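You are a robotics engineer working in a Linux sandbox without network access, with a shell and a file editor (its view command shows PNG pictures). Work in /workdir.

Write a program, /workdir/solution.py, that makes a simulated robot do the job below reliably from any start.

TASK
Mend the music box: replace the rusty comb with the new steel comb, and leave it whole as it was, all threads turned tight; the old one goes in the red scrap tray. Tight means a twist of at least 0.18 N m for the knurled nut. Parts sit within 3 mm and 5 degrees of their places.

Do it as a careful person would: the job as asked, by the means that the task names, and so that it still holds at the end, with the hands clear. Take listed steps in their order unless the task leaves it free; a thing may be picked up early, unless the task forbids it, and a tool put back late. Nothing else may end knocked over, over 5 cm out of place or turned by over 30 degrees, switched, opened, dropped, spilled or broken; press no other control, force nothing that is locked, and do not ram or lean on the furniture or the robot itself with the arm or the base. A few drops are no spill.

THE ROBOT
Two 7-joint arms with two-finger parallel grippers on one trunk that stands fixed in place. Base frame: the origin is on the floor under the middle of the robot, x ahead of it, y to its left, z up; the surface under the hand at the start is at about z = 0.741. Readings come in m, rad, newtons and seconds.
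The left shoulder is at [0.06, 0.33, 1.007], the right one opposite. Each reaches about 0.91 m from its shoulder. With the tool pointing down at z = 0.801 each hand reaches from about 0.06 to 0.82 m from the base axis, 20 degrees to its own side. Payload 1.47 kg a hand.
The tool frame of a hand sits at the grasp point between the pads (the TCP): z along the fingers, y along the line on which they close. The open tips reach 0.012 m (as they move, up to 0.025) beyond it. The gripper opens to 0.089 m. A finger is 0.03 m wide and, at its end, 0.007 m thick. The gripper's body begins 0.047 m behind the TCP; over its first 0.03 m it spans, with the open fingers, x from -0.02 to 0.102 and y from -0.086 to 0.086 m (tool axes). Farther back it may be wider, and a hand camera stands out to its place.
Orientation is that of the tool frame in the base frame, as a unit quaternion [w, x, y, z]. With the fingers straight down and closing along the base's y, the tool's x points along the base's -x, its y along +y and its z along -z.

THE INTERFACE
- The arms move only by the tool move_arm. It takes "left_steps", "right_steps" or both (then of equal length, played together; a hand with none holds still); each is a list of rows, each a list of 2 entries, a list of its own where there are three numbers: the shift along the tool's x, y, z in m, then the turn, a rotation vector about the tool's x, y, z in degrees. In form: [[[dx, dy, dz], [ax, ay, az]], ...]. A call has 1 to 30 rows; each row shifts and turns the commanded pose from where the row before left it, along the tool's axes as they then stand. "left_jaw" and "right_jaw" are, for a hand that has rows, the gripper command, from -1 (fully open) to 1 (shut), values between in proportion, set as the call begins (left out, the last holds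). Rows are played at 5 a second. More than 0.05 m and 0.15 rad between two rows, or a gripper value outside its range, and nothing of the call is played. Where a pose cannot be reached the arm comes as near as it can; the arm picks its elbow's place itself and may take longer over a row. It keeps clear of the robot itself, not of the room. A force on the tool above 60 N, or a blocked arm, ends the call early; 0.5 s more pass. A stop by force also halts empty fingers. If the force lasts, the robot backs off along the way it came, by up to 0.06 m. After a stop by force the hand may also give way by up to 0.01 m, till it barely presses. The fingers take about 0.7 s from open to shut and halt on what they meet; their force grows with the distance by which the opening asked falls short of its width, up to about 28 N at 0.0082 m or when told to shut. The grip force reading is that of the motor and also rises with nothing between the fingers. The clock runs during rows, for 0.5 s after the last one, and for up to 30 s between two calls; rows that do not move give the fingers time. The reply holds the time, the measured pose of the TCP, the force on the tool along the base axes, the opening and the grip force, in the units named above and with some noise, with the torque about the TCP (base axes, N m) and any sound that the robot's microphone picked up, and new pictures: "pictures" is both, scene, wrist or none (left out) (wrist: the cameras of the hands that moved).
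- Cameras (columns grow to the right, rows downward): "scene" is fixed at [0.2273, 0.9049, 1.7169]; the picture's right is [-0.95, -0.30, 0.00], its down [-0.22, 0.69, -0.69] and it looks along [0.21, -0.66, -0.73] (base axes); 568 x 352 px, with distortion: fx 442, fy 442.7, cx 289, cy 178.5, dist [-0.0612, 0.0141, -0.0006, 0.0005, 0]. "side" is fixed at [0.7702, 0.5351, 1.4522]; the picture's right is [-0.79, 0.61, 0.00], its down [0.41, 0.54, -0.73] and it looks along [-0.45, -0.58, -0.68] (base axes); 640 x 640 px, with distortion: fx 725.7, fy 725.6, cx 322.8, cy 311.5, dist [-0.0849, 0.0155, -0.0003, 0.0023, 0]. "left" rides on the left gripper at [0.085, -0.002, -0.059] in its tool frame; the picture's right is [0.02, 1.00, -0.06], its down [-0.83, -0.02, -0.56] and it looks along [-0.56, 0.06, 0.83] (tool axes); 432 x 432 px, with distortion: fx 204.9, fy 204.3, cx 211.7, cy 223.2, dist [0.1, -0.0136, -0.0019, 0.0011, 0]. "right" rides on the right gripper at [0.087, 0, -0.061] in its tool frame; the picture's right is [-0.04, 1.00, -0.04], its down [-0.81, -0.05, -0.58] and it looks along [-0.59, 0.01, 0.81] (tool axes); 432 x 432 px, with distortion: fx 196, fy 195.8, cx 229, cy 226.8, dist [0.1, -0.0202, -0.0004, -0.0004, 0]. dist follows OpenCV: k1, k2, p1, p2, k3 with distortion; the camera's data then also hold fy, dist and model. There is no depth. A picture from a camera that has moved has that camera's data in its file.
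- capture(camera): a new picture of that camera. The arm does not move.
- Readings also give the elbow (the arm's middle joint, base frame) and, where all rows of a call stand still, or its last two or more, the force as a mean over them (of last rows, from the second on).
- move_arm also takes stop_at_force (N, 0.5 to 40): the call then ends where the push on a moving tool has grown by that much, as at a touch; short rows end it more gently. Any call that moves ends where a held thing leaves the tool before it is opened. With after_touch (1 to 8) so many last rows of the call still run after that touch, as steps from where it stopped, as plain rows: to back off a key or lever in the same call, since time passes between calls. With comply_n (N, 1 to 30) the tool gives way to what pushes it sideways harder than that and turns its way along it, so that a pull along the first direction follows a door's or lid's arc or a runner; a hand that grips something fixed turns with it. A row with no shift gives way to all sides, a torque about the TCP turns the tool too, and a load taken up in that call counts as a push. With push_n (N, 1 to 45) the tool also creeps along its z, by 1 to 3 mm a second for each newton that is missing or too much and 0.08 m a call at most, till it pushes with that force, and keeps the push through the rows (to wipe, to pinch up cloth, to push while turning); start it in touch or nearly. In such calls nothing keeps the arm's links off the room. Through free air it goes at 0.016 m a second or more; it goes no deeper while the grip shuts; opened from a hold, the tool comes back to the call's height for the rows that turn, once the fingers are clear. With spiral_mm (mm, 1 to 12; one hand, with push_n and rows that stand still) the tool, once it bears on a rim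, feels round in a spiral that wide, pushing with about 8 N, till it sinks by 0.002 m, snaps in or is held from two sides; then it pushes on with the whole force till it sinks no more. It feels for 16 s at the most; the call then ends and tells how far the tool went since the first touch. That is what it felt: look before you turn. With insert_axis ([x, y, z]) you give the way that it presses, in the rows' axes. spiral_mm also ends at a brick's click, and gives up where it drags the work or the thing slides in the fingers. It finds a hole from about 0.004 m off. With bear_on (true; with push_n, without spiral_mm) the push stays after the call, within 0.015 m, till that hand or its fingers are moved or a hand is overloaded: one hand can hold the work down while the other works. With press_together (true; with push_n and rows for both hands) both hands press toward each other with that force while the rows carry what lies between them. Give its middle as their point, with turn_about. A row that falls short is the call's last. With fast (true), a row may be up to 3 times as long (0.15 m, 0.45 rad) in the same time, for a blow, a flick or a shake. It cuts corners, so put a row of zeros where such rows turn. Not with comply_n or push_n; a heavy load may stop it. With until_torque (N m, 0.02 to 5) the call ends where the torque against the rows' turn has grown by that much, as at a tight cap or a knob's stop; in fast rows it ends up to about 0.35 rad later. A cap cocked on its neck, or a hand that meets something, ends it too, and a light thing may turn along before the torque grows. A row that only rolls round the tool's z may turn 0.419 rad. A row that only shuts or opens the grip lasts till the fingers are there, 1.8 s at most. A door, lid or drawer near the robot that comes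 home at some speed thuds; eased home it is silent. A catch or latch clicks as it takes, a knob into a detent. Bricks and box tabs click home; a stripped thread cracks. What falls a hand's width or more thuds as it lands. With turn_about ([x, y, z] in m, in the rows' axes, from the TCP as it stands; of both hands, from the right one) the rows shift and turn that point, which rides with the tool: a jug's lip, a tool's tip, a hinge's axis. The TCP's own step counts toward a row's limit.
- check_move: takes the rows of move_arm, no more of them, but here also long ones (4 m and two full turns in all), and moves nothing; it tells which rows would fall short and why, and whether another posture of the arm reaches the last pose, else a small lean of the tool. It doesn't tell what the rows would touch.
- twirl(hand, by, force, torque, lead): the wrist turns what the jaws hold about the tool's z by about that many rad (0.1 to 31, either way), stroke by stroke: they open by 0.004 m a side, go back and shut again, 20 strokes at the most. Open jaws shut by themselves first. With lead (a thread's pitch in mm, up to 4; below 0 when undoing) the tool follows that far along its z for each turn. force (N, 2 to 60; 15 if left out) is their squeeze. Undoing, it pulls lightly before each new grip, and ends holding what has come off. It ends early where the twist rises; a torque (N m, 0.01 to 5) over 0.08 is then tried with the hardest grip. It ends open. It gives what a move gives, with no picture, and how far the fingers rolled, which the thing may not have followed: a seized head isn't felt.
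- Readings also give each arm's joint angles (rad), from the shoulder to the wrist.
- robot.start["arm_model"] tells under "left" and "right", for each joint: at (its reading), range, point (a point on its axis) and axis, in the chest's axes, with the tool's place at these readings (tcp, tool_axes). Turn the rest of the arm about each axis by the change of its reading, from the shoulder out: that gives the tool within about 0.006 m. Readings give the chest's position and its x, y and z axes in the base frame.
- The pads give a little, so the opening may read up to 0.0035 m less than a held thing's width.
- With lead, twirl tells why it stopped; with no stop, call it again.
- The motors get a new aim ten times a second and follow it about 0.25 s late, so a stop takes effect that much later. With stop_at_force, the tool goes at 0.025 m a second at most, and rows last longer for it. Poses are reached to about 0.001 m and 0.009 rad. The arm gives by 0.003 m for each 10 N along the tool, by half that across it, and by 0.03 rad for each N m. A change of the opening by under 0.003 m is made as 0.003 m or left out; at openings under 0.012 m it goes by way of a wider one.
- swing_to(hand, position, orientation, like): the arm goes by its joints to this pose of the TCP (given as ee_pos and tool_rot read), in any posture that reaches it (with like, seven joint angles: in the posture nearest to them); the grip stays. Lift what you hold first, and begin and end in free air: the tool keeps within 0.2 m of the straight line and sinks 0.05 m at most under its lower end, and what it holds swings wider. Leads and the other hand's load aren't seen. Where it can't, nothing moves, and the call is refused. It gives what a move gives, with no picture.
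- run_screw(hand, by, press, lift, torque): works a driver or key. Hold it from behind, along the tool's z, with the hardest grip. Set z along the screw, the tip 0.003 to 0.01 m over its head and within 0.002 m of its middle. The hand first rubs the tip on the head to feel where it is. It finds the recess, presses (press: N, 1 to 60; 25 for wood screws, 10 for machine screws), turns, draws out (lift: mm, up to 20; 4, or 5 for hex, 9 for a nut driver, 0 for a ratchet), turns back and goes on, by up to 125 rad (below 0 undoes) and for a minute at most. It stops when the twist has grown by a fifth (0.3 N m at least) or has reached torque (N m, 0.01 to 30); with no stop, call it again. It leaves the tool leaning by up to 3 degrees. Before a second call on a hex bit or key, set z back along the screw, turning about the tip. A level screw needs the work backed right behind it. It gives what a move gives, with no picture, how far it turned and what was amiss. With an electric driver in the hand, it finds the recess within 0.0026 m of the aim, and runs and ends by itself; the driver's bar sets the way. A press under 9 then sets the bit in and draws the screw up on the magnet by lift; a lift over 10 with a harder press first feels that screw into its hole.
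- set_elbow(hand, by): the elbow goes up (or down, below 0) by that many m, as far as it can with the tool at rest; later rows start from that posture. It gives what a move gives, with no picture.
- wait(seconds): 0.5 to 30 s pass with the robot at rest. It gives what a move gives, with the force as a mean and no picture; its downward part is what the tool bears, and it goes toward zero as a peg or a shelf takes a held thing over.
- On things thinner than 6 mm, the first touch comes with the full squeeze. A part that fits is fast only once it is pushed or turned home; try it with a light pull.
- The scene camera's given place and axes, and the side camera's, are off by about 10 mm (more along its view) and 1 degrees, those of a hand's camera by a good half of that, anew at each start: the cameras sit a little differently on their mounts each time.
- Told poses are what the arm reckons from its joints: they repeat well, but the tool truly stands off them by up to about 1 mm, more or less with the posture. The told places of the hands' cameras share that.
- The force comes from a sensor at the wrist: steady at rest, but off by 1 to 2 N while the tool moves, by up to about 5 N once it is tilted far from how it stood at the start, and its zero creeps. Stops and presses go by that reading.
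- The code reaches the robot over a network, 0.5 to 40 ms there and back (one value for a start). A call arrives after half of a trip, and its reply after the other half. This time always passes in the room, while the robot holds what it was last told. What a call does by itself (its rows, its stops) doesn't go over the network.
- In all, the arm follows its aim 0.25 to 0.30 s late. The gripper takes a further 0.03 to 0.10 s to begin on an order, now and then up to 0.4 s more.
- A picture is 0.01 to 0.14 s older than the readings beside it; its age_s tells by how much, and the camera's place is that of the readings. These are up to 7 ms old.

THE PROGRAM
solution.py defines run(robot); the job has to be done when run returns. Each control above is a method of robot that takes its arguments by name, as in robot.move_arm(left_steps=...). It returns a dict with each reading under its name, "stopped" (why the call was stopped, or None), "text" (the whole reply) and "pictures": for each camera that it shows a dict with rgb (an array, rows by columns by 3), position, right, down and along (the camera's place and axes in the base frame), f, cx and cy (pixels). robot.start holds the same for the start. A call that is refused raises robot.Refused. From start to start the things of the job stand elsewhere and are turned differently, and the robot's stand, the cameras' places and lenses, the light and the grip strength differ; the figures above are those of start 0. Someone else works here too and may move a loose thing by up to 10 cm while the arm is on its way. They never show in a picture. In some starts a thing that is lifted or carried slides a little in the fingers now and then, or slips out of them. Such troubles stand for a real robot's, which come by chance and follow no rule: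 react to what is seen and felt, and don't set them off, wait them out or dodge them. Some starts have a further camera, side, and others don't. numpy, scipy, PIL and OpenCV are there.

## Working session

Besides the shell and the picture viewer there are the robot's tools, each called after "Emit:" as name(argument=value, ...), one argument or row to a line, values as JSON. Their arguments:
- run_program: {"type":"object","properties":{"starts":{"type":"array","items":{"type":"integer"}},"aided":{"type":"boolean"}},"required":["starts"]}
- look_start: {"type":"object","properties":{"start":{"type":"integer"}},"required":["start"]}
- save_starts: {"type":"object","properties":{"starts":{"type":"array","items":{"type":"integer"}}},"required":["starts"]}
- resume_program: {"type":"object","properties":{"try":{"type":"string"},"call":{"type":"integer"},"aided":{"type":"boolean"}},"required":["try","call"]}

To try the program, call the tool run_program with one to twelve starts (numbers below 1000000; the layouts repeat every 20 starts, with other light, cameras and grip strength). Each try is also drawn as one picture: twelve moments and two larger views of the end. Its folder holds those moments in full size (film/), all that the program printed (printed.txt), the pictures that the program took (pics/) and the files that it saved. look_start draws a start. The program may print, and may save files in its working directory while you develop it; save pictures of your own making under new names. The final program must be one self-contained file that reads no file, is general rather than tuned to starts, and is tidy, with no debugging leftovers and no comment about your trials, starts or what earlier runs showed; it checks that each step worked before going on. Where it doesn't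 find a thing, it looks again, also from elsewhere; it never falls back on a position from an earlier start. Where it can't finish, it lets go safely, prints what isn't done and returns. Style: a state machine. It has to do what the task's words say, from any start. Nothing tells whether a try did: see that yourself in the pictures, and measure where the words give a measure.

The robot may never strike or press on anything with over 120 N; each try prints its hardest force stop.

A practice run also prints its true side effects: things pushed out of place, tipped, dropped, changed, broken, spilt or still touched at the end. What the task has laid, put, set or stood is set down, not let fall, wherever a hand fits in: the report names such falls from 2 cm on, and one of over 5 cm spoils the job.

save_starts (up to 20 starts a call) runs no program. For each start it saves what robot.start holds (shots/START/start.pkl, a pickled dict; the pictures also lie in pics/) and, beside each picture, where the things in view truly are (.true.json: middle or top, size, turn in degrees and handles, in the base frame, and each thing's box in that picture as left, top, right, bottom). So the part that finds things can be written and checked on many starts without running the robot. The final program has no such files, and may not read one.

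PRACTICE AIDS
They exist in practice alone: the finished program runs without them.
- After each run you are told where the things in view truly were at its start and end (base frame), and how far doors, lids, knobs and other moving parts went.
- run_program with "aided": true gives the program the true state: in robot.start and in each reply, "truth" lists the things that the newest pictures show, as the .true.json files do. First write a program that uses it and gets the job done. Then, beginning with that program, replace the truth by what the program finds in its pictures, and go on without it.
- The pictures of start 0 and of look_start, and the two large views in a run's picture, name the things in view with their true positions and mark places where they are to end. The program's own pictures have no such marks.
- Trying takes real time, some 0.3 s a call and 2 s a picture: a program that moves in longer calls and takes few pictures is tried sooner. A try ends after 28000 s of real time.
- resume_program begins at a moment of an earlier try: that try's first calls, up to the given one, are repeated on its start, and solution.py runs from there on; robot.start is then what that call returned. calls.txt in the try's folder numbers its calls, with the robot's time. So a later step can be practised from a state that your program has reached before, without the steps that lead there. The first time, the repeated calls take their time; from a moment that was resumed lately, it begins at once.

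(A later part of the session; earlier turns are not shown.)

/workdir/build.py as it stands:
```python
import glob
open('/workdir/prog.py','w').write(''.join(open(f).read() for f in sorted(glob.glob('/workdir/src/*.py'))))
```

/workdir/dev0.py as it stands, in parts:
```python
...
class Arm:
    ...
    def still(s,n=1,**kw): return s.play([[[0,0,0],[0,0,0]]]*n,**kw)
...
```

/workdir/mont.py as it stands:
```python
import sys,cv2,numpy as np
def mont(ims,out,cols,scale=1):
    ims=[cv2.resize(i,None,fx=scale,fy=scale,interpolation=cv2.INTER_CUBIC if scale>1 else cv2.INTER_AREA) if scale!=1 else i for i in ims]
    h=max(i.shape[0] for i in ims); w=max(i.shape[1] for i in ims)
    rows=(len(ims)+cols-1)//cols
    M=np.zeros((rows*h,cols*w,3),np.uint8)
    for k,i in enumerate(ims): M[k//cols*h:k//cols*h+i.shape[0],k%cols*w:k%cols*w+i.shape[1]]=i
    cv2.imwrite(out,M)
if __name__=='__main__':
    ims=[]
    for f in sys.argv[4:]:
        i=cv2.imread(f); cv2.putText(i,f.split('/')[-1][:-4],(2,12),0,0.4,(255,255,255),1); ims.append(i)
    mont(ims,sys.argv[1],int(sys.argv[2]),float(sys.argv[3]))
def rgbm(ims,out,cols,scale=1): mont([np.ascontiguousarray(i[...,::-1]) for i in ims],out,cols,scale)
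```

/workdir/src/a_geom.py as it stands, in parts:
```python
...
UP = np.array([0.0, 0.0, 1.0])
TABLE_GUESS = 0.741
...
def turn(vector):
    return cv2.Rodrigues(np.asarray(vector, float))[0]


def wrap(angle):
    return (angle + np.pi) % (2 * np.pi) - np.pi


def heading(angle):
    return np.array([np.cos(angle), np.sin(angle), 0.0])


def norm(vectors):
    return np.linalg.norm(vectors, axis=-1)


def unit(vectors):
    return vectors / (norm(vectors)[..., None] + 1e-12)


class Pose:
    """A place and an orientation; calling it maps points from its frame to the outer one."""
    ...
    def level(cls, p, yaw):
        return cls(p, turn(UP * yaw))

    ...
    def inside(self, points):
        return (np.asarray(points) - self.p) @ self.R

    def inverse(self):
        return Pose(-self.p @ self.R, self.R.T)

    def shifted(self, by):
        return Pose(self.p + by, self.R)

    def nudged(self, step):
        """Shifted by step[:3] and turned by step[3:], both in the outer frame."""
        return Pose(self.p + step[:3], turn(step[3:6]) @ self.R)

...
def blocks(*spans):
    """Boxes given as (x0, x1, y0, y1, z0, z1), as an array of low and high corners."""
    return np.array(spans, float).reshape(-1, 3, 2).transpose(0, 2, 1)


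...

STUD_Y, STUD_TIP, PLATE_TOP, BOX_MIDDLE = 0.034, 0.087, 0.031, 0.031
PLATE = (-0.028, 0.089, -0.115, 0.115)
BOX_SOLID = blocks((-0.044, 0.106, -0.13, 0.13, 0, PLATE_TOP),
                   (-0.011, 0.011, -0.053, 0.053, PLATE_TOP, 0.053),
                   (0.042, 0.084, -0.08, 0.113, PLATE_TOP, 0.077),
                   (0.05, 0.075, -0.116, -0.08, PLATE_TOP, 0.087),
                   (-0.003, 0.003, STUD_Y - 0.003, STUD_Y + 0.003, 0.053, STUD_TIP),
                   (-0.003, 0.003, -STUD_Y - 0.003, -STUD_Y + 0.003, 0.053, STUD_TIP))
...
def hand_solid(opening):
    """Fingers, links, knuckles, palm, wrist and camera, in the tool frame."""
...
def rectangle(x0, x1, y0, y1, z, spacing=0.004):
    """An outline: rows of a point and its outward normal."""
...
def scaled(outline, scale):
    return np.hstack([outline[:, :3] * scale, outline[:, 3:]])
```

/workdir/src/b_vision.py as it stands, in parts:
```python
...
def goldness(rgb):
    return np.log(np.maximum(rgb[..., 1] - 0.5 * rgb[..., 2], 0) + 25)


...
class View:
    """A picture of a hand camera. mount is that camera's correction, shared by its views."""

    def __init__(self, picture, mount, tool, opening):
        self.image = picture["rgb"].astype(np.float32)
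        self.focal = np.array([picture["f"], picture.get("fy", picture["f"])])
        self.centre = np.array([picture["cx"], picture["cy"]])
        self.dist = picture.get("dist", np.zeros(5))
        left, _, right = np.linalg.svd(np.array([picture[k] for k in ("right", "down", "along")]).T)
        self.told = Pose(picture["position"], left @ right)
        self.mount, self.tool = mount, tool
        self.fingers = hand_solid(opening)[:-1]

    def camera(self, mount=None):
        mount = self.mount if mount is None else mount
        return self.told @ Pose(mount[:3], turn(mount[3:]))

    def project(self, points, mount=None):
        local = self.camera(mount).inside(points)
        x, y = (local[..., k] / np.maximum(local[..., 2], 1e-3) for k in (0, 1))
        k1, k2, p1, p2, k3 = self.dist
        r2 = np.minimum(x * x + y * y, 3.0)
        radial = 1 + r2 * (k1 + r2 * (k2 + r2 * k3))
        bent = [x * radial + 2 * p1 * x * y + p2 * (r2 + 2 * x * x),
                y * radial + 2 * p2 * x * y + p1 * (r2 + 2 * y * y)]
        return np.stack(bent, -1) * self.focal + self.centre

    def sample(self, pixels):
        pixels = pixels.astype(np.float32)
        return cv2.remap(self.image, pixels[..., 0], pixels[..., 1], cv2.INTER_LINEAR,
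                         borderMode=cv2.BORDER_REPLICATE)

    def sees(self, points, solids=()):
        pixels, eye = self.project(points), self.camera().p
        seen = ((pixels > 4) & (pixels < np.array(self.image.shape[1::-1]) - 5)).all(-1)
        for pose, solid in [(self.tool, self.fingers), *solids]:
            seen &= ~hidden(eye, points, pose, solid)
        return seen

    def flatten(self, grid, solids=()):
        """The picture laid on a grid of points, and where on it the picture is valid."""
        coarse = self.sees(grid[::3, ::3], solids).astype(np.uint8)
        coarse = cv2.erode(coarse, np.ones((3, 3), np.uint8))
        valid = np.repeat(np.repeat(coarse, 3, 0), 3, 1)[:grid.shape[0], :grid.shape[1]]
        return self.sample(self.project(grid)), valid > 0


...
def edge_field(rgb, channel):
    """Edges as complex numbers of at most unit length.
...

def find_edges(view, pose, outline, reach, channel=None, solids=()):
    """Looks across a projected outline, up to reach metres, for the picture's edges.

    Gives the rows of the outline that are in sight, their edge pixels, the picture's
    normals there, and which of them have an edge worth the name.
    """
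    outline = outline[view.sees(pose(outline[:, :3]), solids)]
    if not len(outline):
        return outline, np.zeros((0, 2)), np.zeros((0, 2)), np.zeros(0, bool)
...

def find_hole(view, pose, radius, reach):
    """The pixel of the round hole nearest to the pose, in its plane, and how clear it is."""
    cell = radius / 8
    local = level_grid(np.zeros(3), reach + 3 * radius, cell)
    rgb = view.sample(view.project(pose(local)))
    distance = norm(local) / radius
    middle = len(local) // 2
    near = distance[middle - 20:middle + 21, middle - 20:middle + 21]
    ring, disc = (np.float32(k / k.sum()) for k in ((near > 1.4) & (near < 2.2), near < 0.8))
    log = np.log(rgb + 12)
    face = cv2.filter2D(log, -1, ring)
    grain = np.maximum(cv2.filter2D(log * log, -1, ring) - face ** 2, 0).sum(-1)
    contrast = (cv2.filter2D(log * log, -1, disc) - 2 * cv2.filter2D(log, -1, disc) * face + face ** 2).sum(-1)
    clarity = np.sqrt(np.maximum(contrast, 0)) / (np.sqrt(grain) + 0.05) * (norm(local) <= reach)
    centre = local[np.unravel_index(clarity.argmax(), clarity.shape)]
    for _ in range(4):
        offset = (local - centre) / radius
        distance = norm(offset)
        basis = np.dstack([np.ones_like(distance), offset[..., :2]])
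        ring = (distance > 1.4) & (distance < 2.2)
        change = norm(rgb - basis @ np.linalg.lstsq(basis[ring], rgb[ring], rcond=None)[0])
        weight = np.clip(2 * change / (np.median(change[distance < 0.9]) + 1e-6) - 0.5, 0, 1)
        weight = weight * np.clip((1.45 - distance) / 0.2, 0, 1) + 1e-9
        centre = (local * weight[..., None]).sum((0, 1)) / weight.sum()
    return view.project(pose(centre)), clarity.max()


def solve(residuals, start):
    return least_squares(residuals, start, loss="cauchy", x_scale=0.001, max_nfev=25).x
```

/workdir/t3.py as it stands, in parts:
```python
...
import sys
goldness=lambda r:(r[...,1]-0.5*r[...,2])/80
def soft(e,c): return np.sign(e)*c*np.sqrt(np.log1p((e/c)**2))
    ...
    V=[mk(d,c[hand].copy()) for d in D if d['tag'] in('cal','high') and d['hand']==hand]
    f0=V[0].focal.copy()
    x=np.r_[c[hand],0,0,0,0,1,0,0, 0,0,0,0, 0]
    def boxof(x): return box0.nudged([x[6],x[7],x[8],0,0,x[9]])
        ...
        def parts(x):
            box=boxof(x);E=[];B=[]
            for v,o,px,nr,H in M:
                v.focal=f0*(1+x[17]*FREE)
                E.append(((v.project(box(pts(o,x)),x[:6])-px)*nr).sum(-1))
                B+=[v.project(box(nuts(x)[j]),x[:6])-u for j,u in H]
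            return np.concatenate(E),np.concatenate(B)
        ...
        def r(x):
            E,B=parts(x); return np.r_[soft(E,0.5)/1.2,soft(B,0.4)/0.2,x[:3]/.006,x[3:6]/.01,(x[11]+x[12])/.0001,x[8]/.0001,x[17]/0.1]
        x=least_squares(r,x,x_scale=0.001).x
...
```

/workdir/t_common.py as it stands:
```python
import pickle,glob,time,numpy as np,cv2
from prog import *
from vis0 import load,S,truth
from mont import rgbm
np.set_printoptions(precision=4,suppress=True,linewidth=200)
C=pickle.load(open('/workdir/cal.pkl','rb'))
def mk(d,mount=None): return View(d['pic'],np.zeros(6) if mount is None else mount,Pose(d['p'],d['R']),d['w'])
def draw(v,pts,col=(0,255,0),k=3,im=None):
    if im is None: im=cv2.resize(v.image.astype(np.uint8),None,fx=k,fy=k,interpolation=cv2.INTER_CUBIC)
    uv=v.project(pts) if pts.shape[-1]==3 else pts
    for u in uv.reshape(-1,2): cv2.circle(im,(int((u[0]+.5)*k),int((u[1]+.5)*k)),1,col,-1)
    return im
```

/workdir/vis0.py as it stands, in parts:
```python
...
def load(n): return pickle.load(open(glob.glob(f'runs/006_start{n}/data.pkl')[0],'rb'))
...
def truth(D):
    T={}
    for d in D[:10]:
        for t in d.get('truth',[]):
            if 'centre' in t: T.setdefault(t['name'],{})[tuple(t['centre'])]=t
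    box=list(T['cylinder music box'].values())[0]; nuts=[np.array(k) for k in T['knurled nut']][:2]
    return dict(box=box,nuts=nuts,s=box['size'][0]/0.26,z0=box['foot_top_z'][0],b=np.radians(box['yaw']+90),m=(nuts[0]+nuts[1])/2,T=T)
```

```bash
cd /workdir && python3 - <<'E'
s=open('t3.py').read()
s=s.replace("0,0,0,0, 0]","0,0,0,0, 0,0,0,0,0]").replace("f0=V[0].focal.copy()","f0=V[0].focal.copy(); c0=V[0].centre.copy(); d0=np.array(V[0].dist)")
s=s.replace("v.focal=f0*(1+x[17]*FREE)","v.focal=f0*(1+x[17]+np.array([0,x[18]])); v.centre=c0+x[19:21]*1e3; v.dist=d0+[x[21],0,0,0,0]")
s=s.replace("x[17]/0.1]","x[17:]/np.array([.1,.02,.01,.01,.1])]").replace("goldness=lambda r:(r[...,1]-0.5*r[...,2])/80","goldness=lambda r:np.sqrt(np.maximum(r[...,1]-0.5*r[...,2],0)+20)/5")
open('t3b.py','w').write(s)
E
python3 t3b.py 1 | cut -c1-130
```

```text
21 left E 0.22 B 0.14 [-0. -0.] 0.08 s 1.0053 [ 0.6 -0.6 -0.2 -0.3 -1.1  0.2  8.4 -0.2  0.1 -0.8  5.7]
21 right E 0.18 B 0.17 [-0.1 -0.1] -0.01 s 0.9975 [ 0.9 -0.9 -0.4  0.3 -1.7 -0.1 10.  -4.6 -0.   1.3 -7.8]
22 left E 0.30 B 0.46 [ 0.1 -0.2] -0.45 s 0.9959 [ 0.2 -0.2  0.1  0.8 -0.9  0.1 11.1 -1.5 -0.5  1.1 -9.8]
22 right E 0.23 B 0.16 [0.3 0.1] -0.39 s 1.0028 [ 0.2 -0.2  0.2  0.5 -2.3 -0.  12.7 -6.8 -0.9 -0.1  6. ]
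23 left E 0.22 B 0.18 [ 0. -0.] -0.05 s 1.0004 [ 0.2 -0.2 -0.2  0.1 -0.4  0.2  5.  -0.   0.1 -0.8  0.5]
23 right E 0.21 B 0.14 [ 0.2 -0.3] -0.07 s 1.0065 [ 0.6 -0.6 -0.1 -0.1 -0.8  0.1  3.  -1.6  0.  -0.3  6.4]
25 left E 0.32 B 0.27 [-0.  0.] -0.06 s 1.0003 [ 0.  -0.  -0.2 -0.4  0.4 -0.4  2.5  2.  -0.5 -0.7  1.6]
25 right E 0.26 B 0.29 [0.8 1.4] 0.29 s 1.0001 [ 0.1 -0.1 -0.2  0.4 -0.9 -0.2  3.2 -4.9 -0.6 -0.2  3.4]
26 left E 0.18 B 0.24 [-0.  0.] 0.12 s 0.9975 [-0.3  0.3 -0.3  0.1 -0.8  0.2  6.6  1.  -0.4 -0.1 -0. ]
26 right E 0.19 B 0.24 [ 0.5 -0.4] 0.31 s 1.0005 [-0.1  0.1 -0.5 -0.3 -0.  -0.1  7.4  0.8 -0.5 -0.3  0.1]
27 left E 0.22 B 0.22 [ 0. -0.] -0.03 s 0.9992 [ 0.5 -0.5 -0.4 -0.  -0.9  0.   9.4 -2.  -0.5  1.3 -4.1]
27 right E 0.18 B 0.24 [ 0.  -0.5] -0.09 s 1.0153 [ 1.1 -1.1 -0.3 -0.5 -0.5  0.   6.1 -1.2 -1.  -2.2  1.1]
28 left E 0.25 B 0.16 [-0.  -0.1] 0.03 s 0.9999 [-0.7  0.7 -0.   0.2 -1.6  0.2 10.6 -1.6 -0.5 -0.6  3.8]
28 right E 0.22 B 0.18 [-0.2  0.5] 0.15 s 1.0009 [-0.5  0.5 -0.5 -0.5  0.3  0.4  6.8 -0.2 -0.8 -1.2  0.1]
31 left E 0.30 B 0.18 [-0.  0.] 0.10 s 0.9952 [-0.8  0.8  0.2  0.3 -1.1  0.3  9.9 -2.3 -0.2  1.2 -2.9]
31 right E 0.29 B 0.15 [-0.5 -0.1] 0.43 s 0.9982 [-0.6  0.6 -0.4 -0.3 -0.3  0.2  9.  -2.3  0.2  0.8 -3.1]
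32 left E 0.21 B 0.26 [ 0. -0.] 0.06 s 1.0015 [-0.3  0.3 -0.5 -0.  -1.   0.3  1.7 -0.7  0.3 -0.  -4.4]
32 right E 0.24 B 0.19 [-0.3  0.3] 0.29 s 1.0000 [-0.5  0.5 -0.7  0.1 -1.7 -0.   4.  -2.5 -0.2  0.4 -1.4]
36 left E 0.16 B 0.20 [ 0. -0.] -0.28 s 1.0029 [-0.1  0.1 -0.2  0.1 -0.8 -0.1 -0.4  0.3 -0.7 -0.5 -5.9]
36 right E 0.22 B 0.11 [0.  1.2] -0.10 s 1.0012 [ 0.3 -0.3 -0.1 -0.  -1.6  0.2  7.6 -3.1 -0.  -0.2  5.2]
38 left E 0.28 B 0.23 [-0.1  0. ] -0.11 s 1.0037 [-0.1  0.1 -0.4 -0.3 -0.1 -0.2 12.3  1.7 -1.1  0.8  0.1]
38 right E 0.18 B 0.22 [0.3 0.2] 0.34 s 1.0079 [ 0.2 -0.2 -0.4 -0.2 -0.4 -0.1  6.9 -0.7 -0.2 -0.6  2.1]
39 left E 0.21 B 0.23 [-0.  0.] -0.14 s 1.0036 [ 0.2 -0.2 -0.2  0.1 -0.6  0.2  1.7  1.5 -0.4 -0.9 -3.3]
39 right E 0.18 B 0.12 [-0.6  0.1] -0.05 s 1.0035 [ 0.7 -0.7  0.   0.  -1.   0.1 10.4 -1.  -0.5 -1.3  4.3]
[1000.7313    0.1049   -0.1055   -0.2375   -0.0018   -0.8543    0.0871    7.1786   -1.0812   -0.4355   -0.2613    0.1397] [4.1696 
```

```bash
cd /workdir && python3 - <<'E'
s=open('src/a_geom.py').read()
s=s.replace("STUD_Y, STUD_TIP, PLATE_TOP, BOX_MIDDLE = 0.034, 0.087, 0.031, 0.031\nPLATE = (-0.028, 0.089, -0.115, 0.115)","STUD_Y, STUD_TIP, PLATE_TOP, BOX_MIDDLE = 0.034, 0.087, 0.0333, 0.031\nCOMB_SEAT, BAR_SEAT, NUT_SEAT, NUT_TOP = 0.053, 0.065, 0.074, 0.090\nPLATE = (-0.0278, 0.0888, -0.113, 0.113)")
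open('src/a_geom.py','w').write(s)
s=open('src/b_vision.py').read()
s=s.replace("return np.log(np.maximum(rgb[..., 1] - 0.5 * rgb[..., 2], 0) + 25)","return np.sqrt(np.maximum(rgb[..., 1] - 0.5 * rgb[..., 2], 0) + 20) / 4")
s=s.replace('''    """A picture of a hand camera. mount is that camera's correction, shared by its views."""''','''    """A picture of a hand camera.

    mount corrects the camera's told data (shift, turn, focal length); its views share it.
    """''')
s=s.replace("turn(mount[3:]))","turn(mount[3:6]))")
s=s.replace("""        local = self.camera(mount).inside(points)
""","""        mount = self.mount if mount is None else mount
        local = self.camera(mount).inside(points)
""")
s=s.replace("np.stack(bent, -1) * self.focal + self.centre","np.stack(bent, -1) * self.focal * (1 + mount[6]) + self.centre")
s=s.replace("        self.fingers = hand_solid(opening)[:-1]\n","        self.fingers = hand_solid(opening)[:-1]\n        self.fields = {}\n")
s=s.replace('''    def flatten(self''','''    def edges_at(self, pixels, channel):
        if channel not in self.fields:
            self.fields[channel] = edge_field(self.image, channel)
        columns, rows = np.rint(pixels).astype(int).T
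        return self.fields[channel][rows, columns]

    def flatten(self''')
s=s[:s.index("def find_edges")]+'''def across_edges(view, pose, outline):
    """An outline's pixels, its outward normals in the picture, and pixels per metre along them."""
    points, outward = pose(outline[:, :3]), outline[:, 3:] @ pose.R.T
    pixels = view.project(points)
    along = unit(view.project(points + 0.001 * np.cross(pose.R[:, 2], outward)) - pixels)
    across = along[:, ::-1] * [1, -1]
    gain = ((view.project(points + 0.001 * outward) - pixels) * across).sum(-1) * 1000
    return pixels, across * np.where(gain < 0, -1, 1)[:, None], np.abs(gain)


def find_edges(view, pose, outline, reach, channel):
    """Looks across an outline, up to reach metres, for the picture's edges.

    Gives the outline's points that have one, its pixels and the picture's normals there.
    """
    if not len(outline):
        return np.zeros((0, 3)), np.zeros((0, 2)), np.zeros((0, 2))
    pixels, across, gain = across_edges(view, pose, outline)
    span = np.maximum(gain * reach, 1.5)
    steps = np.arange(-np.ceil(span.max()) - 3, np.ceil(span.max()) + 3.1, 0.5)
    line = pixels[:, None] + steps[:, None] * across[:, None]
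    rgb = sum(view.sample(line + k * across[:, None, ::-1] * [1, -1]) for k in (-1, 0, 1)) / 3
    if channel:
        slope = -np.gradient(cv2.GaussianBlur(channel(rgb), (7, 1), 1.2), axis=1)
    else:
        slope = norm(np.gradient(cv2.GaussianBlur(np.sqrt(rgb + 10) / 5, (7, 1), 1.2), axis=1))
    crest = (slope >= np.roll(slope, 1, 1)) & (slope > np.roll(slope, -1, 1))
    liking = crest * slope * np.maximum(1 - 0.6 * (steps / span[:, None]) ** 2, 0)
    rows, at = np.arange(len(outline)), liking[:, 1:-1].argmax(1) + 1
    before, top, after = (slope[rows, at + k] for k in (-1, 0, 1))
    offset = steps[at] + 0.25 * np.clip((after - before) / (2 * top - before - after + 1e-9), -1, 1)
    found = liking[rows, at] > 0.012
    return outline[found, :3], (pixels + offset[:, None] * across)[found], across[found]


'''+s[s.index("def find_hole"):s.index("def solve")]+'''class Shape:
    """How a thing looks from above: its outline, its round holes and the channel it shows in."""

    def __init__(self, outline, holes=(), bore=0.0, channel=None, edge_weight=0.8):
        self.outline, self.holes = outline, np.array(holes, float).reshape(-1, 3)
        self.bore, self.channel, self.edge_weight = bore, channel, edge_weight


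class Sighting:
    """The edges and holes of a shape that one view shows near a pose."""

    def __init__(self, view, shape, pose, reach, solids=()):
        self.view, self.shape = view, shape
        self.outline = shape.outline[view.sees(pose(shape.outline[:, :3]), solids)]
        self.points, self.pixels, self.across = find_edges(view, pose, self.outline, reach, shape.channel)
        self.which = np.flatnonzero(view.sees(pose(shape.holes), solids))
        found = [find_hole(view, Pose(pose(shape.holes[k]), pose.R), shape.bore, reach) for k in self.which]
        self.hole_pixels = np.array([pixel for pixel, _ in found]).reshape(-1, 2)
        self.clarity = np.array([clarity for _, clarity in found])

    def hole_errors(self, pose, mount=None, holes=None):
        holes = self.shape.holes if holes is None else holes
        return self.view.project(pose(holes[self.which]), mount) - self.hole_pixels

    def errors(self, pose, mount=None, stretch=1.0, holes=None):
        """Weighted pixel errors, flattened for outliers."""
        edges = ((self.view.project(pose(self.points * stretch), mount) - self.pixels) * self.across).sum(-1)
        weights = np.minimum(self.clarity / 3, 1)[:, None] * 5
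        return np.r_[soften(edges, 0.6) * self.shape.edge_weight,
                     (soften(self.hole_errors(pose, mount, holes), 0.7) * weights).ravel()]

    def edge_scores(self, pose):
        pixels, across, _ = across_edges(self.view, pose, self.outline)
        normals = (across[:, 1] + 1j * across[:, 0]) ** (1 if self.shape.channel else 2)
        pixels = np.clip(pixels, 0, np.array(self.view.image.shape[1::-1]) - 1)
        return (self.view.edges_at(pixels, self.shape.channel) * normals.conj()).real

    def hole_scores(self, pose):
        return np.clip(self.clarity / 2 - 0.5, 0, 1) * np.clip(2.5 - norm(self.hole_errors(pose)), 0, 1)


def soften(errors, width):
    return np.sign(errors) * width * np.sqrt(np.log1p((errors / width) ** 2))


class Fit:
    """A shape's pose fitted to views.

    slack is how far the pose may be off, in its six freedoms; zero holds a freedom still.
    edges and holes, each from 0 to 1, say how well the pictures bear the pose out.
    """

    def __init__(self, views, shape, pose, slack, reaches, solids=()):
        slack = np.array(slack, float)
        free = np.diag(slack)[:, slack > 0]
        start, step = pose, np.zeros(free.shape[1])

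        def residuals(x):
            at = start.nudged(free @ x)
            return np.concatenate([sighting.errors(at) for sighting in sightings] + [x])

        for reach in reaches:
            sightings = [Sighting(view, shape, pose, reach, solids) for view in views]
            step = least_squares(residuals, step, max_nfev=15, x_scale=0.2).x
            pose = start.nudged(free @ step)
        edges = np.concatenate([sighting.edge_scores(pose) for sighting in sightings])
        holes = np.concatenate([sighting.hole_scores(pose) for sighting in sightings])
        self.pose = pose
        self.edges = edges.sum() / max(len(edges), 0.3 * len(shape.outline))
        self.holes = holes.sum() / max(len(holes), len(shape.holes), 1)


def plate_shape(scale, with_nuts=False):
    bores = [(0, y, NUT_TOP) for y in (STUD_Y, -STUD_Y)] if with_nuts else []
    return Shape(scaled(rectangle(*PLATE, PLATE_TOP), scale), np.array(bores) * scale, 0.003 * scale, goldness)


def box_cover(box, scale):
    """What stands on the plate and may hide its edges."""
    stack = blocks((-0.013, 0.042, -0.055, 0.055, COMB_SEAT, NUT_SEAT))
    return [(box, np.concatenate([BOX_SOLID[1:], stack]) * scale)]


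def calibrate(views, box, scale, with_nuts, box_known):
    """Fits a camera's mount, and the box's pose, scale and nut heights, to views all round.

    The mount changes in place. A known box keeps its height and scale. Gives the box's
    pose, its scale, the height of each nut over its seat, and how well the edges agree.
    """
    mount = views[0].mount
    slack = np.r_[[0.006] * 3, [0.01] * 3, 0.005, 0.02, 0.02, 1e-5 if box_known else 0.02, 0.1,
                  1e-5 if box_known else 0.05, 0.0015, 0.0015]
    start = np.r_[np.zeros(6), 0.005, box.p, box.yaw, scale, 0.0007, 0.0007]
    shape, x = plate_shape(1.0, with_nuts), np.zeros(len(slack))

    def unpack(x):
        values = start + slack * x
        bores = shape.holes * values[11] + values[12:12 + len(shape.holes), None] * UP
        return values[:7], Pose.level(values[7:10], values[10]), values[11], bores

    def residuals(x):
        new_mount, new_box, new_scale, bores = unpack(x)
        errors = [sighting.errors(new_box, new_mount, new_scale / scale, bores) for sighting in sightings]
        return np.concatenate(errors + [x])

    for reach, bores_too in ((0.012, False), (0.006, False), (0.004, True), (0.002, True)):
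        mount[:], box, scale, bores = unpack(x)
        seen = Shape(scaled(shape.outline, scale), bores if bores_too else (), 0.003 * scale, goldness)
        sightings = [Sighting(view, seen, box, reach, box_cover(box, scale)) for view in views]
        x = least_squares(residuals, x, max_nfev=20, x_scale=0.2).x
    mount[:], box, scale, bores = unpack(x)
    sightings = [Sighting(view, plate_shape(scale), box, 0.002, box_cover(box, scale)) for view in views]
    agreement = np.concatenate([sighting.edge_scores(box) for sighting in sightings] + [[0]]).mean()
    return box, scale, bores[:, 2] - NUT_TOP * scale, agreement
'''
open('src/b_vision.py','w').write(s)
E
python3 build.py; sed -i 's/np.zeros(6) if mount is None else mount/np.zeros(7) if mount is None else mount/' t_common.py
cat > t4.py <<'E'
from t_common import *
rng=np.random.default_rng(0); C2={}
for n in S:
    D=load(n); c=C[n]; s=c['s']; T=truth(D); t=time.time()
    box=Pose.level(c['m']+np.r_[rng.normal(0,.004,2),0],c['b']+rng.normal(0,.02)); box.p[2]=TABLE_GUESS
    ML=np.zeros(7); V=[mk(d,ML) for d in D if d['tag'] in('cal','high') and d['hand']=='left']
    box,sc,lo,ag=calibrate(V,box,s*(1+rng.normal(0,.02)),True,False)
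    dz=T['z0']-box.p[2]; box.p[2]+=dz; ML[:3]+=V[0].told.R.T@UP*dz
    MR=np.zeros(7); VR=[mk(d,MR) for d in D if d['tag'] in('cal','high') and d['hand']=='right']
    b2,sc2,lo2,ag2=calibrate(VR[:4],box,sc,False,True)
    C2[n]=dict(left=ML,right=MR,box=box,s=sc)
    e=[]
    for v in V[2:5]:
        f=Fit([v],plate_shape(sc),box.shifted([.002,-.002,0]),[.01,.01,0,0,0,.05],(.005,.002),box_cover(box,sc)); e.append('%s %.2f %.2f'%(((f.pose.p-box.p)@box.R*1e3)[:2].round(1),np.degrees(f.pose.yaw-box.yaw),f.edges))
    print(n,((box.p-c['m'])*1e3).round(1)[:2],'dz %.1f'%(dz*1e3),'%.2f s%.4f'%(np.degrees(box.yaw-c['b']),sc/s),(lo*1e3).round(1),'%.2f f%.1f'%(ag,ML[6]*1e3),'R',((b2.p-box.p)*1e3).round(1)[:2],'%.2f'%ag2,'|',' '.join(e),'%.1fs'%(time.time()-t))
pickle.dump(C2,open('cal2.pkl','wb'))
E
python3 t4.py
```

```text
21 [-0.  0.] dz 1.3 0.09 s1.0036 [1.2 0. ] 0.84 f8.5 R [ 0.1 -0.6] 0.84 | [-0.1  0.4] -0.01 0.84 [ 0.  -0.3] 0.07 0.85 [-0.1  0.3] -0.02 0.69 1.0s
22 [ 0.  -0.1] dz 1.2 -0.37 s1.0030 [-0.5 -0.5] 0.84 f7.7 R [ 0.2 -0. ] 0.82 | [0.1 0.3] -0.29 0.85 [ 0.4 -0.1] -0.30 0.84 [ 0.1 -0. ] -0.26 0.83 1.1s
23 [0. 0.] dz -3.0 -0.01 s0.9991 [-0.1 -0.5] 0.85 f6.8 R [ 0.1 -0.4] 0.80 | [-0.2  0.3] -0.03 0.87 [0.  0.2] -0.01 0.88 [0.2 0.1] -0.05 0.79 1.1s
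25 [ 0. -0.] dz -3.3 -0.03 s0.9997 [-0.8 -0.9] 0.86 f1.2 R [0.9 1.5] 0.84 | [0.2 0.1] 0.00 0.87 [-0.2 -0.5] 0.03 0.86 [ 0.  -0.1] 0.11 0.81 1.1s
26 [0. 0.] dz -3.1 0.14 s0.9990 [-0.2  0.3] 0.88 f6.7 R [ 0.6 -0.7] 0.86 | [-0.1  0.3] -0.02 0.90 [0.  0.5] -0.02 0.89 [ 0.2 -0.1] -0.06 0.86 1.1s
27 [ 0.1 -0. ] dz -3.8 -0.00 s0.9997 [ 0.8 -0.3] 0.82 f6.7 R [-0.1 -0.7] 0.78 | [0.1 0.1] -0.11 0.87 [0.3 0.4] -0.22 0.83 [0.4 0.1] -0.21 0.69 1.1s
28 [-0.1 -0. ] dz 4.2 0.07 s1.0005 [-0.3  1.2] 0.83 f10.1 R [-0.2  0.7] 0.83 | [-0.3  0.3] 0.07 0.84 [-0.1  0. ] 0.08 0.85 [ 0. -0.] 0.08 0.75 1.1s
31 [-0.   0.1] dz -1.9 0.14 s0.9972 [-1.2  0.6] 0.84 f9.0 R [-0.6 -0.2] 0.86 | [-0.3  0. ] -0.01 0.87 [-0.3 -0.6] 0.05 0.86 [-0.   0.2] -0.02 0.83 1.1s
32 [0.1 0. ] dz -1.2 0.06 s1.0004 [0.4 1.1] 0.87 f4.9 R [-0.2  0.2] 0.85 | [0. 0.] 0.16 0.88 [0.3 0.4] 0.09 0.88 [-0.1  0.8] 0.10 0.81 1.0s
36 [-0.  -0.1] dz -1.0 -0.25 s1.0008 [0.4 0.6] 0.86 f4.8 R [0.1 1.3] 0.80 | [0.2 0.1] 0.01 0.88 [0.1 0.1] -0.06 0.88 [-0.1  1.3] -0.12 0.78 1.1s
38 [ 0. -0.] dz -1.8 -0.11 s1.0014 [ 0.  -0.4] 0.85 f8.2 R [0.5 0.2] 0.82 | [0.5 0.4] -0.26 0.88 [0.3 0.6] -0.19 0.88 [ 0.3 -0.2] -0.07 0.86 1.4s
39 [-0.1  0. ] dz 1.7 -0.04 s1.0014 [ 0.4 -0. ] 0.88 f6.2 R [-0.9 -0. ] 0.81 | [0.2 0.3] -0.06 0.89 [0.1 0.7] -0.01 0.89 [0.1 0.1] -0.08 0.87 1.1s
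```

```bash
cd /workdir && cat > t5.py <<'E'
from t_common import *
C2=pickle.load(open('cal2.pkl','rb'))
def comb_shape(s,w=0.5):
    sp=rectangle(-.009,.009,-.055,.055,.012); te=rectangle(.009,.0415,-.054,.054,.003); te=te[te[:,3]>-.5]
    return Shape(scaled(np.r_[sp,te],s),np.array([[0,.034,.012],[0,-.034,.012]])*s,.0035*s,None,w)
ims=[]
for n in S:
    D=load(n); c=C2[n]; s=c['s']; z0=c['box'].p[2]; out=[]
    for d in D:
        if d['tag'] not in('comb high','comb hover','grip','lift','carry'): continue
        t=[t for t in d['truth'] if t['name']=='steel comb' and 'centre' in t]
        if not t: continue
        t=t[0]; y=np.radians(t['yaw']+90); P=Pose.level(np.array(t['centre'])-.01625*s*heading(y)-UP*.006*s,y); v=mk(d,c['left']); sh=comb_shape(s)
        if d['tag'].startswith('comb'):
            P.p[2]=z0
            f=Fit([v],sh,P.shifted([.0015,-.001,0]),[.01,.01,0,0,0,.1],(.004,.002))
            if len(out)<2: out.append('%s%s %.1f e%.2f h%.2f'%(d['tag'][5:8],((f.pose.p-P.p)@P.R*1e3).round(1)[:2],np.degrees(wrap(f.pose.yaw-y)),f.edges,f.holes))
        elif d['w']>0.01:
            f=Fit([v],sh,P.shifted([.001,0,0.002]),[.01,.01,.01,.03,.03,.03],(.005,.002,.0015))
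            h=v.tool.inverse()@f.pose; r=np.degrees(Rotation.from_matrix(P.R.T@f.pose.R).as_rotvec())
            if len(out)<5: out.append('%s %s %s e%.2f h%.2f'%(d['tag'][0],(h.p*1e3).round(1),r.round(1),f.edges,f.holes))
            if d['tag']=='carry' and len(ims)<8 and len(out)==5: ims.append(draw(v,np.r_[f.pose(sh.outline[:,:3]),f.pose(sh.holes)])[400:1200,400:1000]); out.append('')
    print(n,' | '.join(out))
rgbm(ims,'v/a.png',4,0.75)
E
python3 t5.py
```

```text
21 hig[0.2 0.5] -0.2 e0.87 h1.00 | hov[ 0.7 -0.2] -0.2 e0.88 h1.00 | g [-2.2  0.3 30.8] [-0.  -0.4  0.2] e0.87 h1.00 | l [-2.1  0.4 30.6] [ 0.2 -0.3  0.2] e0.88 h1.00 | c [ 0.1  0.2 28.5] [ 1.  1. -0.] e0.81 h1.00 | 
22 hig[0.1 1.4] -0.2 e0.81 h1.00 | hov[0.6 1. ] -0.1 e0.87 h1.00 | g [-1.8  0.2 29.3] [-0.1 -0.2  0.1] e0.86 h1.00 | l [-2.1  0.1 29.2] [-0.  -0.   0.1] e0.86 h1.00 | c [ 0.3 -0.3 31.7] [ 0.4  1.1 -0.1] e0.92 h1.00 | 
23 hig[-0.8  0.4] -0.2 e0.86 h1.00 | hov[-0.8  0.1] -0.1 e0.87 h1.00 | g [-1.9  0.2 31.3] [ 0.5 -0.7  0.4] e0.80 h1.00 | l [-1.9 -0.1 31.7] [ 0.8 -0.5  0.4] e0.87 h0.93 | c [-1.8  0.4 31.3] [ 0.7 -0.6  0.3] e0.88 h1.00 | 
25 hig[ 0.4 -0.9] 0.1 e0.87 h1.00 | hov[ 0.5 -0.5] 0.3 e0.87 h1.00 | g [-1.  -0.1 32.4] [ 0.4 -0.8  0.1] e0.92 h1.00 | l [-1.1  0.2 32.4] [ 0.2 -0.6  0.1] e0.90 h1.00 | c [-1.1 -0.1 36.7] [ 0.3 -0.2 -0. ] e0.87 h1.00 | 
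26 hig[-1.1  0.9] 0.3 e0.83 h1.00 | hov[-1.4  0.4] 0.1 e0.81 h1.00 | g [-1.3  0.1 32. ] [-0.4 -0.5 -0.2] e0.81 h1.00 | l [-1.3  0.  31.8] [-0.2 -0.5 -0.1] e0.83 h1.00 | c [-0.1 -0.  30.7] [ 0.1 -0.3  0.1] e0.81 h1.00 | 
27 hig[-0.  -0.2] -0.2 e0.86 h1.00 | hov[-0.3 -0.5] -0.2 e0.88 h1.00 | g [-0.7 -0.6 31.3] [ 0.3 -1.   0.2] e0.87 h1.00 | l [-0.8 -0.  31. ] [ 0.  -0.2  0.5] e0.84 h0.84 | c [-0.8 -0.1 31.1] [ 0.2 -1.  -0.5] e0.91 h1.00 | 
28 hig[0.6 0.8] 0.1 e0.81 h1.00 | hov[0.6 0.5] 0.2 e0.82 h1.00 | g [-0.1 -0.1 29.9] [0.3 0.6 0.2] e0.83 h1.00 | l [-1.7 -0.  30.8] [-0.2 -0.3  0.3] e0.81 h1.00 | c [ 0.6  0.1 29. ] [0.7 1.2 0. ] e0.79 h1.00 | 
31 hig[-0.7  0.2] -0.2 e0.75 h1.00 | hov[-0.2  0.5] -0.1 e0.69 h1.00 | g [ 0.  -0.  30.6] [ 0.5  0.6 -0.3] e0.80 h1.00 | l [-1.   0.1 31.9] [-0.2 -0.6 -0.3] e0.83 h1.00
32 hig[ 0. -1.] -0.4 e0.88 h1.00 | hov[-0.3 -1.2] -0.4 e0.77 h1.00 | g [ 0.3  0.  30.9] [ 0.  -0.8 -0.1] e0.87 h1.00 | l [-0.4 -0.  31.4] [ 0.5 -0.9 -0. ] e0.83 h1.00 | c [ 0.2 -0.3 31.1] [ 0.1 -0.8  0.4] e0.90 h1.00 | 
36 hig[-1.1  1.2] -0.5 e0.82 h1.00 | hov[-1.1  1.1] -0.1 e0.86 h1.00 | g [ 0.4  0.1 30.2] [ 0.1  0.1 -0.2] e0.75 h1.00 | l [-0.2  0.2 31.1] [-0.1 -0.  -0.3] e0.75 h1.00 | c [ 0.   0.5 30.9] [-0.4 -0.1 -0.4] e0.75 h1.00
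38 hig[0.  1.2] -0.2 e0.81 h1.00 | hov[-0.   1.1] -0.1 e0.89 h1.00 | g [ 1.5 -0.4 29.3] [0.4 0.9 0.2] e0.88 h1.00 | l [ 1.7 -0.  29.5] [0.5 0.6 0.4] e0.86 h0.84 | c [ 0.1  0.2 30.9] [-0.2 -0.6 -0.4] e0.92 h1.00
39 hig[-0.3 -0.5] -0.1 e0.85 h1.00 | hov[-0.3 -0.2] 0.1 e0.84 h1.00 | g [-1.  -0.1 31.4] [ 0.4 -0.6  0.1] e0.86 h1.00 | l [-1.3 -0.1 31.2] [ 0.3 -0.4  0.1] e0.87 h1.00 | c [-0.9 -0.1 31.1] [ 0.3 -0.5 -0.1] e0.81 h1.00
```

View /workdir/v/a.png

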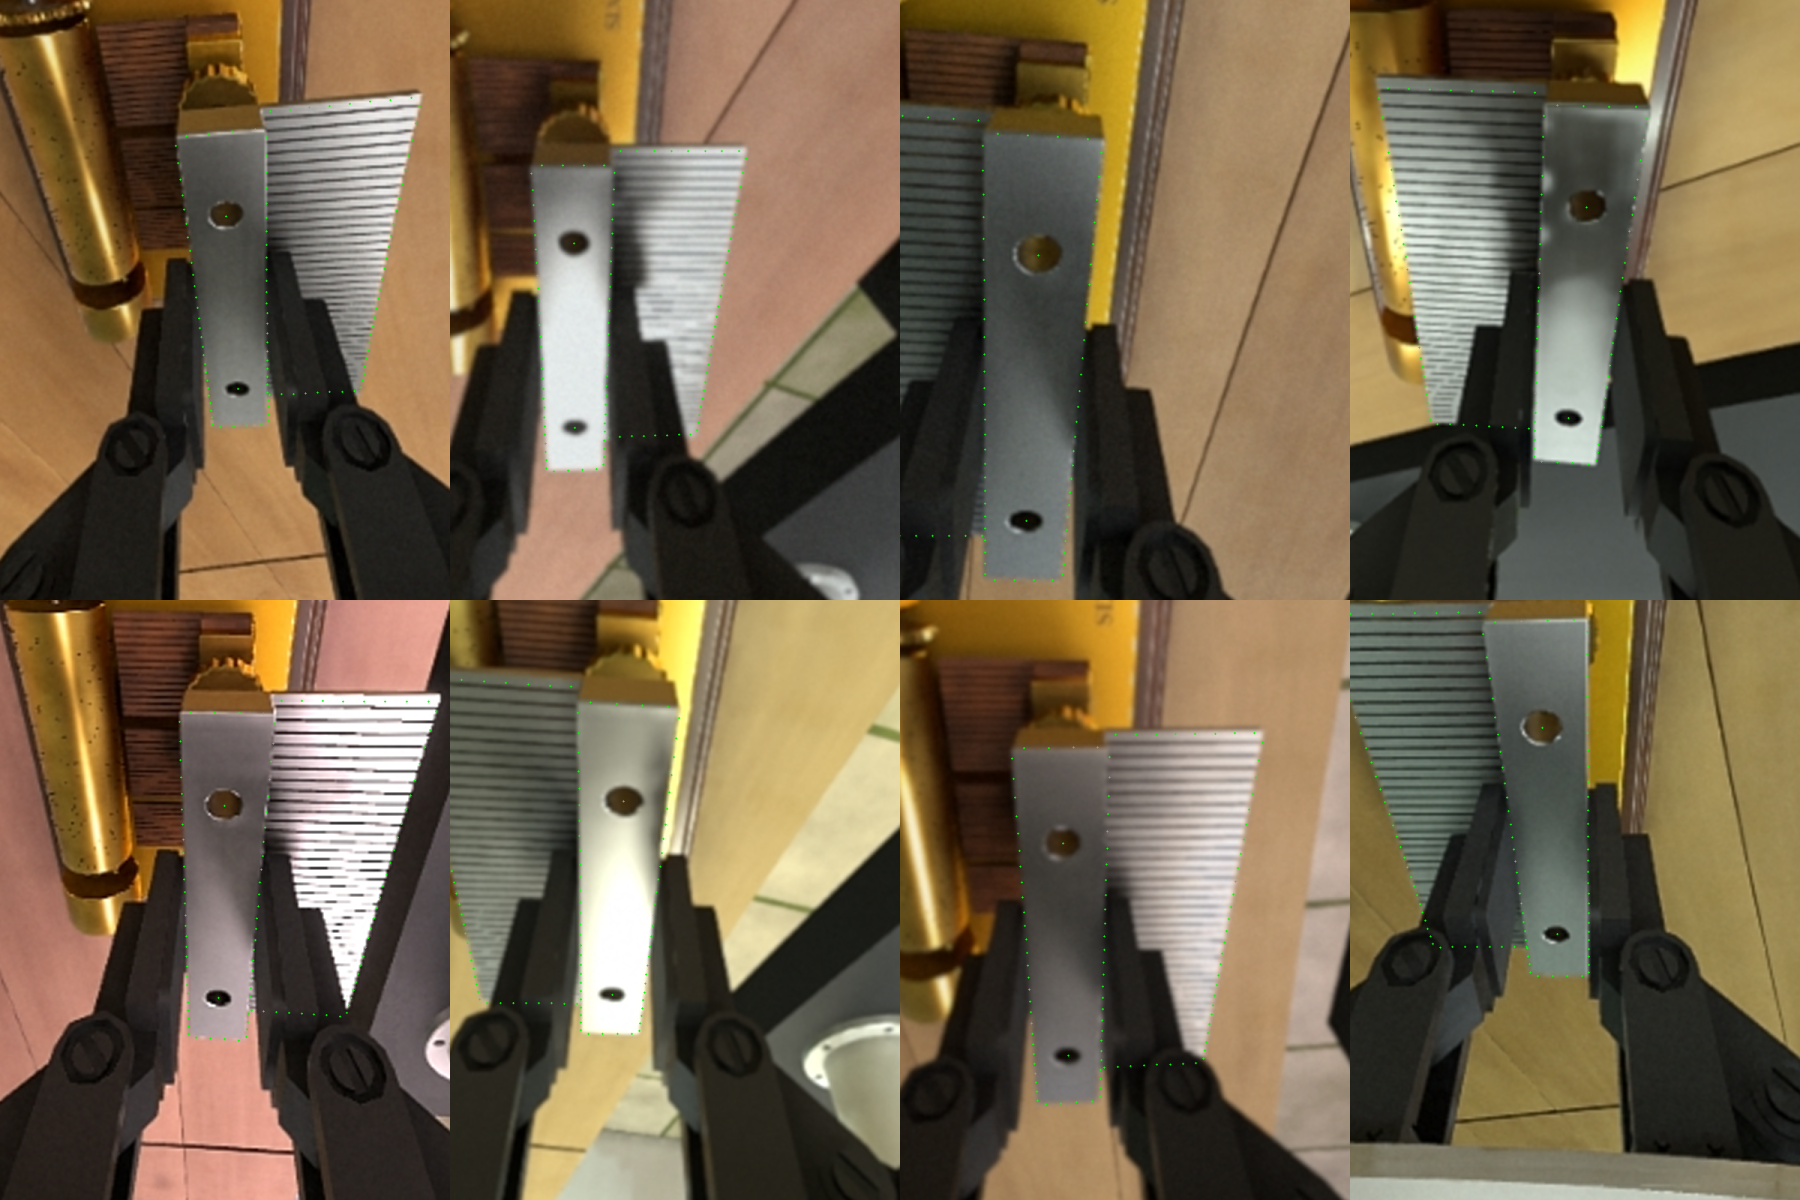

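```bash
cd /workdir && cat > t5.py <<'E'
from t_common import *
C2=pickle.load(open('cal2.pkl','rb'))
def comb_shape(s,w=0.5):
    sp=rectangle(-.009,.009,-.055,.055,.012); te=rectangle(.009,.0415,-.054,.054,.003); te=te[te[:,3]>.5]
    return Shape(scaled(np.r_[sp,te],s),np.array([[0,.034,.012],[0,-.034,.012]])*s,.0035*s,None,w)
for n in S:
    D=load(n); c=C2[n]; s=c['s']; z0=c['box'].p[2]; out=[]
    for d in D:
        if d['tag'] not in('grip','lift','carry','back'): continue
        t=[t for t in d['truth'] if t['name']=='steel comb' and 'centre' in t]
        if not t: continue
        t=t[0]; y=np.radians(t['yaw']+90); P=Pose.level(np.array(t['centre'])-.01625*s*heading(y)-UP*.006*s,y); v=mk(d,c['left'])
        if d['w']>0.01 and len(out)<4:
            if d['tag']=='grip': Rh=v.camera().R.T@P.R; o='z%.1f '
            P=Pose(P.p,v.camera().R@Rh); o=''
            for w in (0.01,0.5):
                f=Fit([v],comb_shape(s,w),P.shifted([.001,0,0.002]),[.01,.01,.01,0,0,.03],(.005,.002,.0015))
                h=v.tool.inverse()@f.pose; o+='%.1f,%.1f '%(h.p[0]*1e3,h.p[2]*1e3)
            if d['tag']=='grip': o+='(z%.1f t%.1f)'%((f.pose.p[2]-z0)*1e3,(v.tool.inverse()@P).p[0]*1e3)
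            out.append(o)
    print(n,' | '.join(out))
E
python3 t5.py
```

```text
21 -2.0,30.7 -1.9,30.6 (z-1.2 t-0.9) | -2.4,30.9 -2.3,30.8  | -2.0,30.2 -1.9,30.1  | -2.4,31.1 -2.3,31.0 
22 -1.5,29.0 -1.5,29.1 (z-1.0 t-1.3) | -2.1,29.2 -2.1,29.2  | -1.0,32.9 -1.0,32.9  | -2.4,33.5 -2.4,33.5 
23 -1.0,30.5 -1.0,30.5 (z-1.3 t-0.3) | -0.8,30.6 -0.8,30.6  | -1.0,30.5 -1.0,30.6  | -1.2,30.5 -1.2,30.5 
25 -0.3,31.8 -0.3,31.8 (z-1.8 t0.1) | -0.5,31.8 -0.6,31.8  | -0.1,35.8 -0.1,35.8  | -0.8,36.5 -0.9,36.6 
26 -0.7,31.5 -0.7,31.5 (z-1.7 t-0.5) | -1.0,31.5 -0.9,31.5  | -0.5,31.1 -0.4,31.0  | -1.0,31.5 -1.0,31.5 
27 -0.2,30.9 -0.1,30.8 (z-1.7 t0.4) | -0.9,31.0 -0.8,31.0  | -0.2,30.6 -0.2,30.6  | -0.9,31.1 -0.9,31.0 
28 -0.6,30.3 -0.6,30.3 (z-0.8 t0.3) | -1.2,30.4 -1.3,30.4  | -0.5,30.0 -0.5,30.0  | -1.0,30.5 -1.1,30.5 
31 -1.0,31.5 -0.9,31.4 (z-1.8 t0.1) | -0.7,31.6 -0.6,31.6 
32 0.4,30.9 0.4,30.8 (z-0.9 t-0.0) | 0.3,30.6 0.4,30.6  | 0.3,31.0 0.4,30.9  | 0.0,30.7 0.1,30.7 
36 0.3,30.4 0.3,30.4 (z-1.0 t-0.2) | 0.0,30.9 0.0,30.9  | 0.4,30.5 0.4,30.6  | 0.2,30.7 0.2,30.8 
38 0.8,30.0 0.8,30.0 (z-0.7 t0.3) | 0.8,30.2 0.9,30.2  | 0.7,30.4 0.7,30.4  | 0.8,30.0 0.9,29.9 
39 -0.4,30.9 -0.4,30.9 (z-1.6 t0.6) | -0.7,30.7 -0.8,30.7  | -0.1,30.3 -0.1,30.3  | -0.5,31.0 -0.5,31.0 
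```

```bash
cd /workdir && grep -h -o "stop .*" runs/005_start0/printed.txt | sort | uniq -c | sort -rn | head -20 | cut -c1-420; grep -h "twirl" runs/005_start0/printed.txt | cut -c1-150; head -12 runs/005_start0/calls.txt | cut -c1-200
```

```text
     25 stop  
      2 stop stopped in row 7 (left hand): the force on the tool changed by as much 
      2 stop stopped in row 6 (left hand): the force on the tool changed by as much 
      2 stop  ['fingers rolled: 15.708', 'strokes: 6']
      2 stop  ['fingers rolled: -15.882', 'strokes: 6']
      1 stop the twist at the wrist rose to the torque asked for ['fingers rolled: 9.879', 'strokes: 6']
      1 stop the twist at the wrist rose to the torque asked for ['fingers rolled: 10.315', 'strokes: 6']
      1 stop stopped in row 9 (right hand): the force on the tool changed by as muc 
      1 stop stopped in row 9 (left hand): the force on the tool changed by as much 
      1 stop stopped in row 5 (left hand): the force on the tool changed by as much 
      1 stop stopped in row 19 (left hand): the force on the tool changed by as muc 
      1 stop it has come off its thread and is still held ['fingers rolled: -15.708', 'strokes: 6']
      1 stop it has come off its thread and is still held ['fingers rolled: -12.584', 'strokes: 7']
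      1 stop  ['fingers rolled: 17.977', 'strokes: 7']
      1 stop  ['fingers rolled: 17.628', 'strokes: 7']
      1 stop  ['fingers rolled: -15.708', 'strokes: 6']
twirl t 79.2 p [0.3945 0.078  0.8547] e [0. 0. 0.] er [0. 0. 0.] F [0.0, 0.2, 0.2] T [-0.02, 0.0, 0.0] w 0.0408 0.1 j7 2.679 stop  ['fingers rolled: -
twirl t 151.7 p [0.3945 0.0788 0.8572] e [0. 0. 0.] er [0. 0. 0.] F [0.0, -0.3, -0.2] T [0.06, -0.01, 0.0] w 0.0408 0.1 j7 2.663 stop  ['fingers rolle
twirl t 219.9 p [0.3943 0.0785 0.8641] e [0. 0. 0.] er [0. 0. 0.] F [0.3, -0.2, -0.7] T [0.03, 0.03, 0.0] w 0.0272 27.8 j7 2.789 stop it has come off 
twirl t 316.8 p [0.4146 0.0088 0.8546] e [0. 0. 0.] er [0. 0. 0.] F [0.1, -0.4, 0.0] T [0.07, 0.01, 0.01] w 0.0416 0.0 j7 2.77 stop  ['fingers rolled:
twirl t 387.4 p [0.4146 0.0093 0.8627] e [0. 0. 0.] er [0. 0. 0.] F [0.1, -0.6, -0.8] T [0.09, 0.01, 0.01] w 0.0276 28.0 j7 2.786 stop it has come off
twirl t 640.9 p [0.3944 0.0783 0.8601] e [0. 0. 0.] er [0. 0. 0.] F [0.5, -0.1, -0.1] T [0.03, 0.07, 0.01] w 0.0408 0.0 j7 -2.567 stop  ['fingers roll
twirl t 701.4 p [0.3947 0.0784 0.8571] e [0. 0. 0.] er [0. 0. 0.] F [0.5, -0.8, 0.3] T [0.12, 0.07, 0.01] w 0.0408 0.1 j7 -2.58 stop  ['fingers rolled
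twirl t 756.2 p [0.3937 0.0787 0.8554] e [0. 0. 0.] er [0. 0. 0.] F [0.6, -0.7, 0.0] T [0.11, 0.08, 0.01] w 0.0408 0.1 j7 0.759 stop the twist at the 
twirl t 848.5 p [0.4146 0.0092 0.8591] e [0. 0. 0.] er [0. 0. 0.] F [0.5, -0.7, 0.1] T [0.11, 0.07, 0.01] w 0.0416 0.1 j7 -2.686 stop  ['fingers rolle
twirl t 908.6 p [0.4145 0.0095 0.8571] e [0. 0. 0.] er [0. 0. 0.] F [0.3, -0.2, -0.1] T [0.03, 0.04, 0.01] w 0.0412 0.0 j7 -2.71 stop  ['fingers rolle
twirl t 963.4 p [0.4142 0.0099 0.8544] e [0. 0. 0.] er [0. 0. 0.] F [0.1, -0.9, -0.3] T [0.13, 0.02, 0.01] w 0.0408 0.1 j7 0.309 stop the twist at the
1 2.2 s move_arm
2 5.6 s move_arm
3 6.6 s move_arm
4 7.6 s move_arm
5 8.3 s move_arm
6 9.3 s move_arm
7 10.1 s move_arm
8 11.1 s move_arm
9 11.9 s move_arm
10 12.9 s move_arm
11 13.7 s move_arm
12 14.9 s move_arm
```

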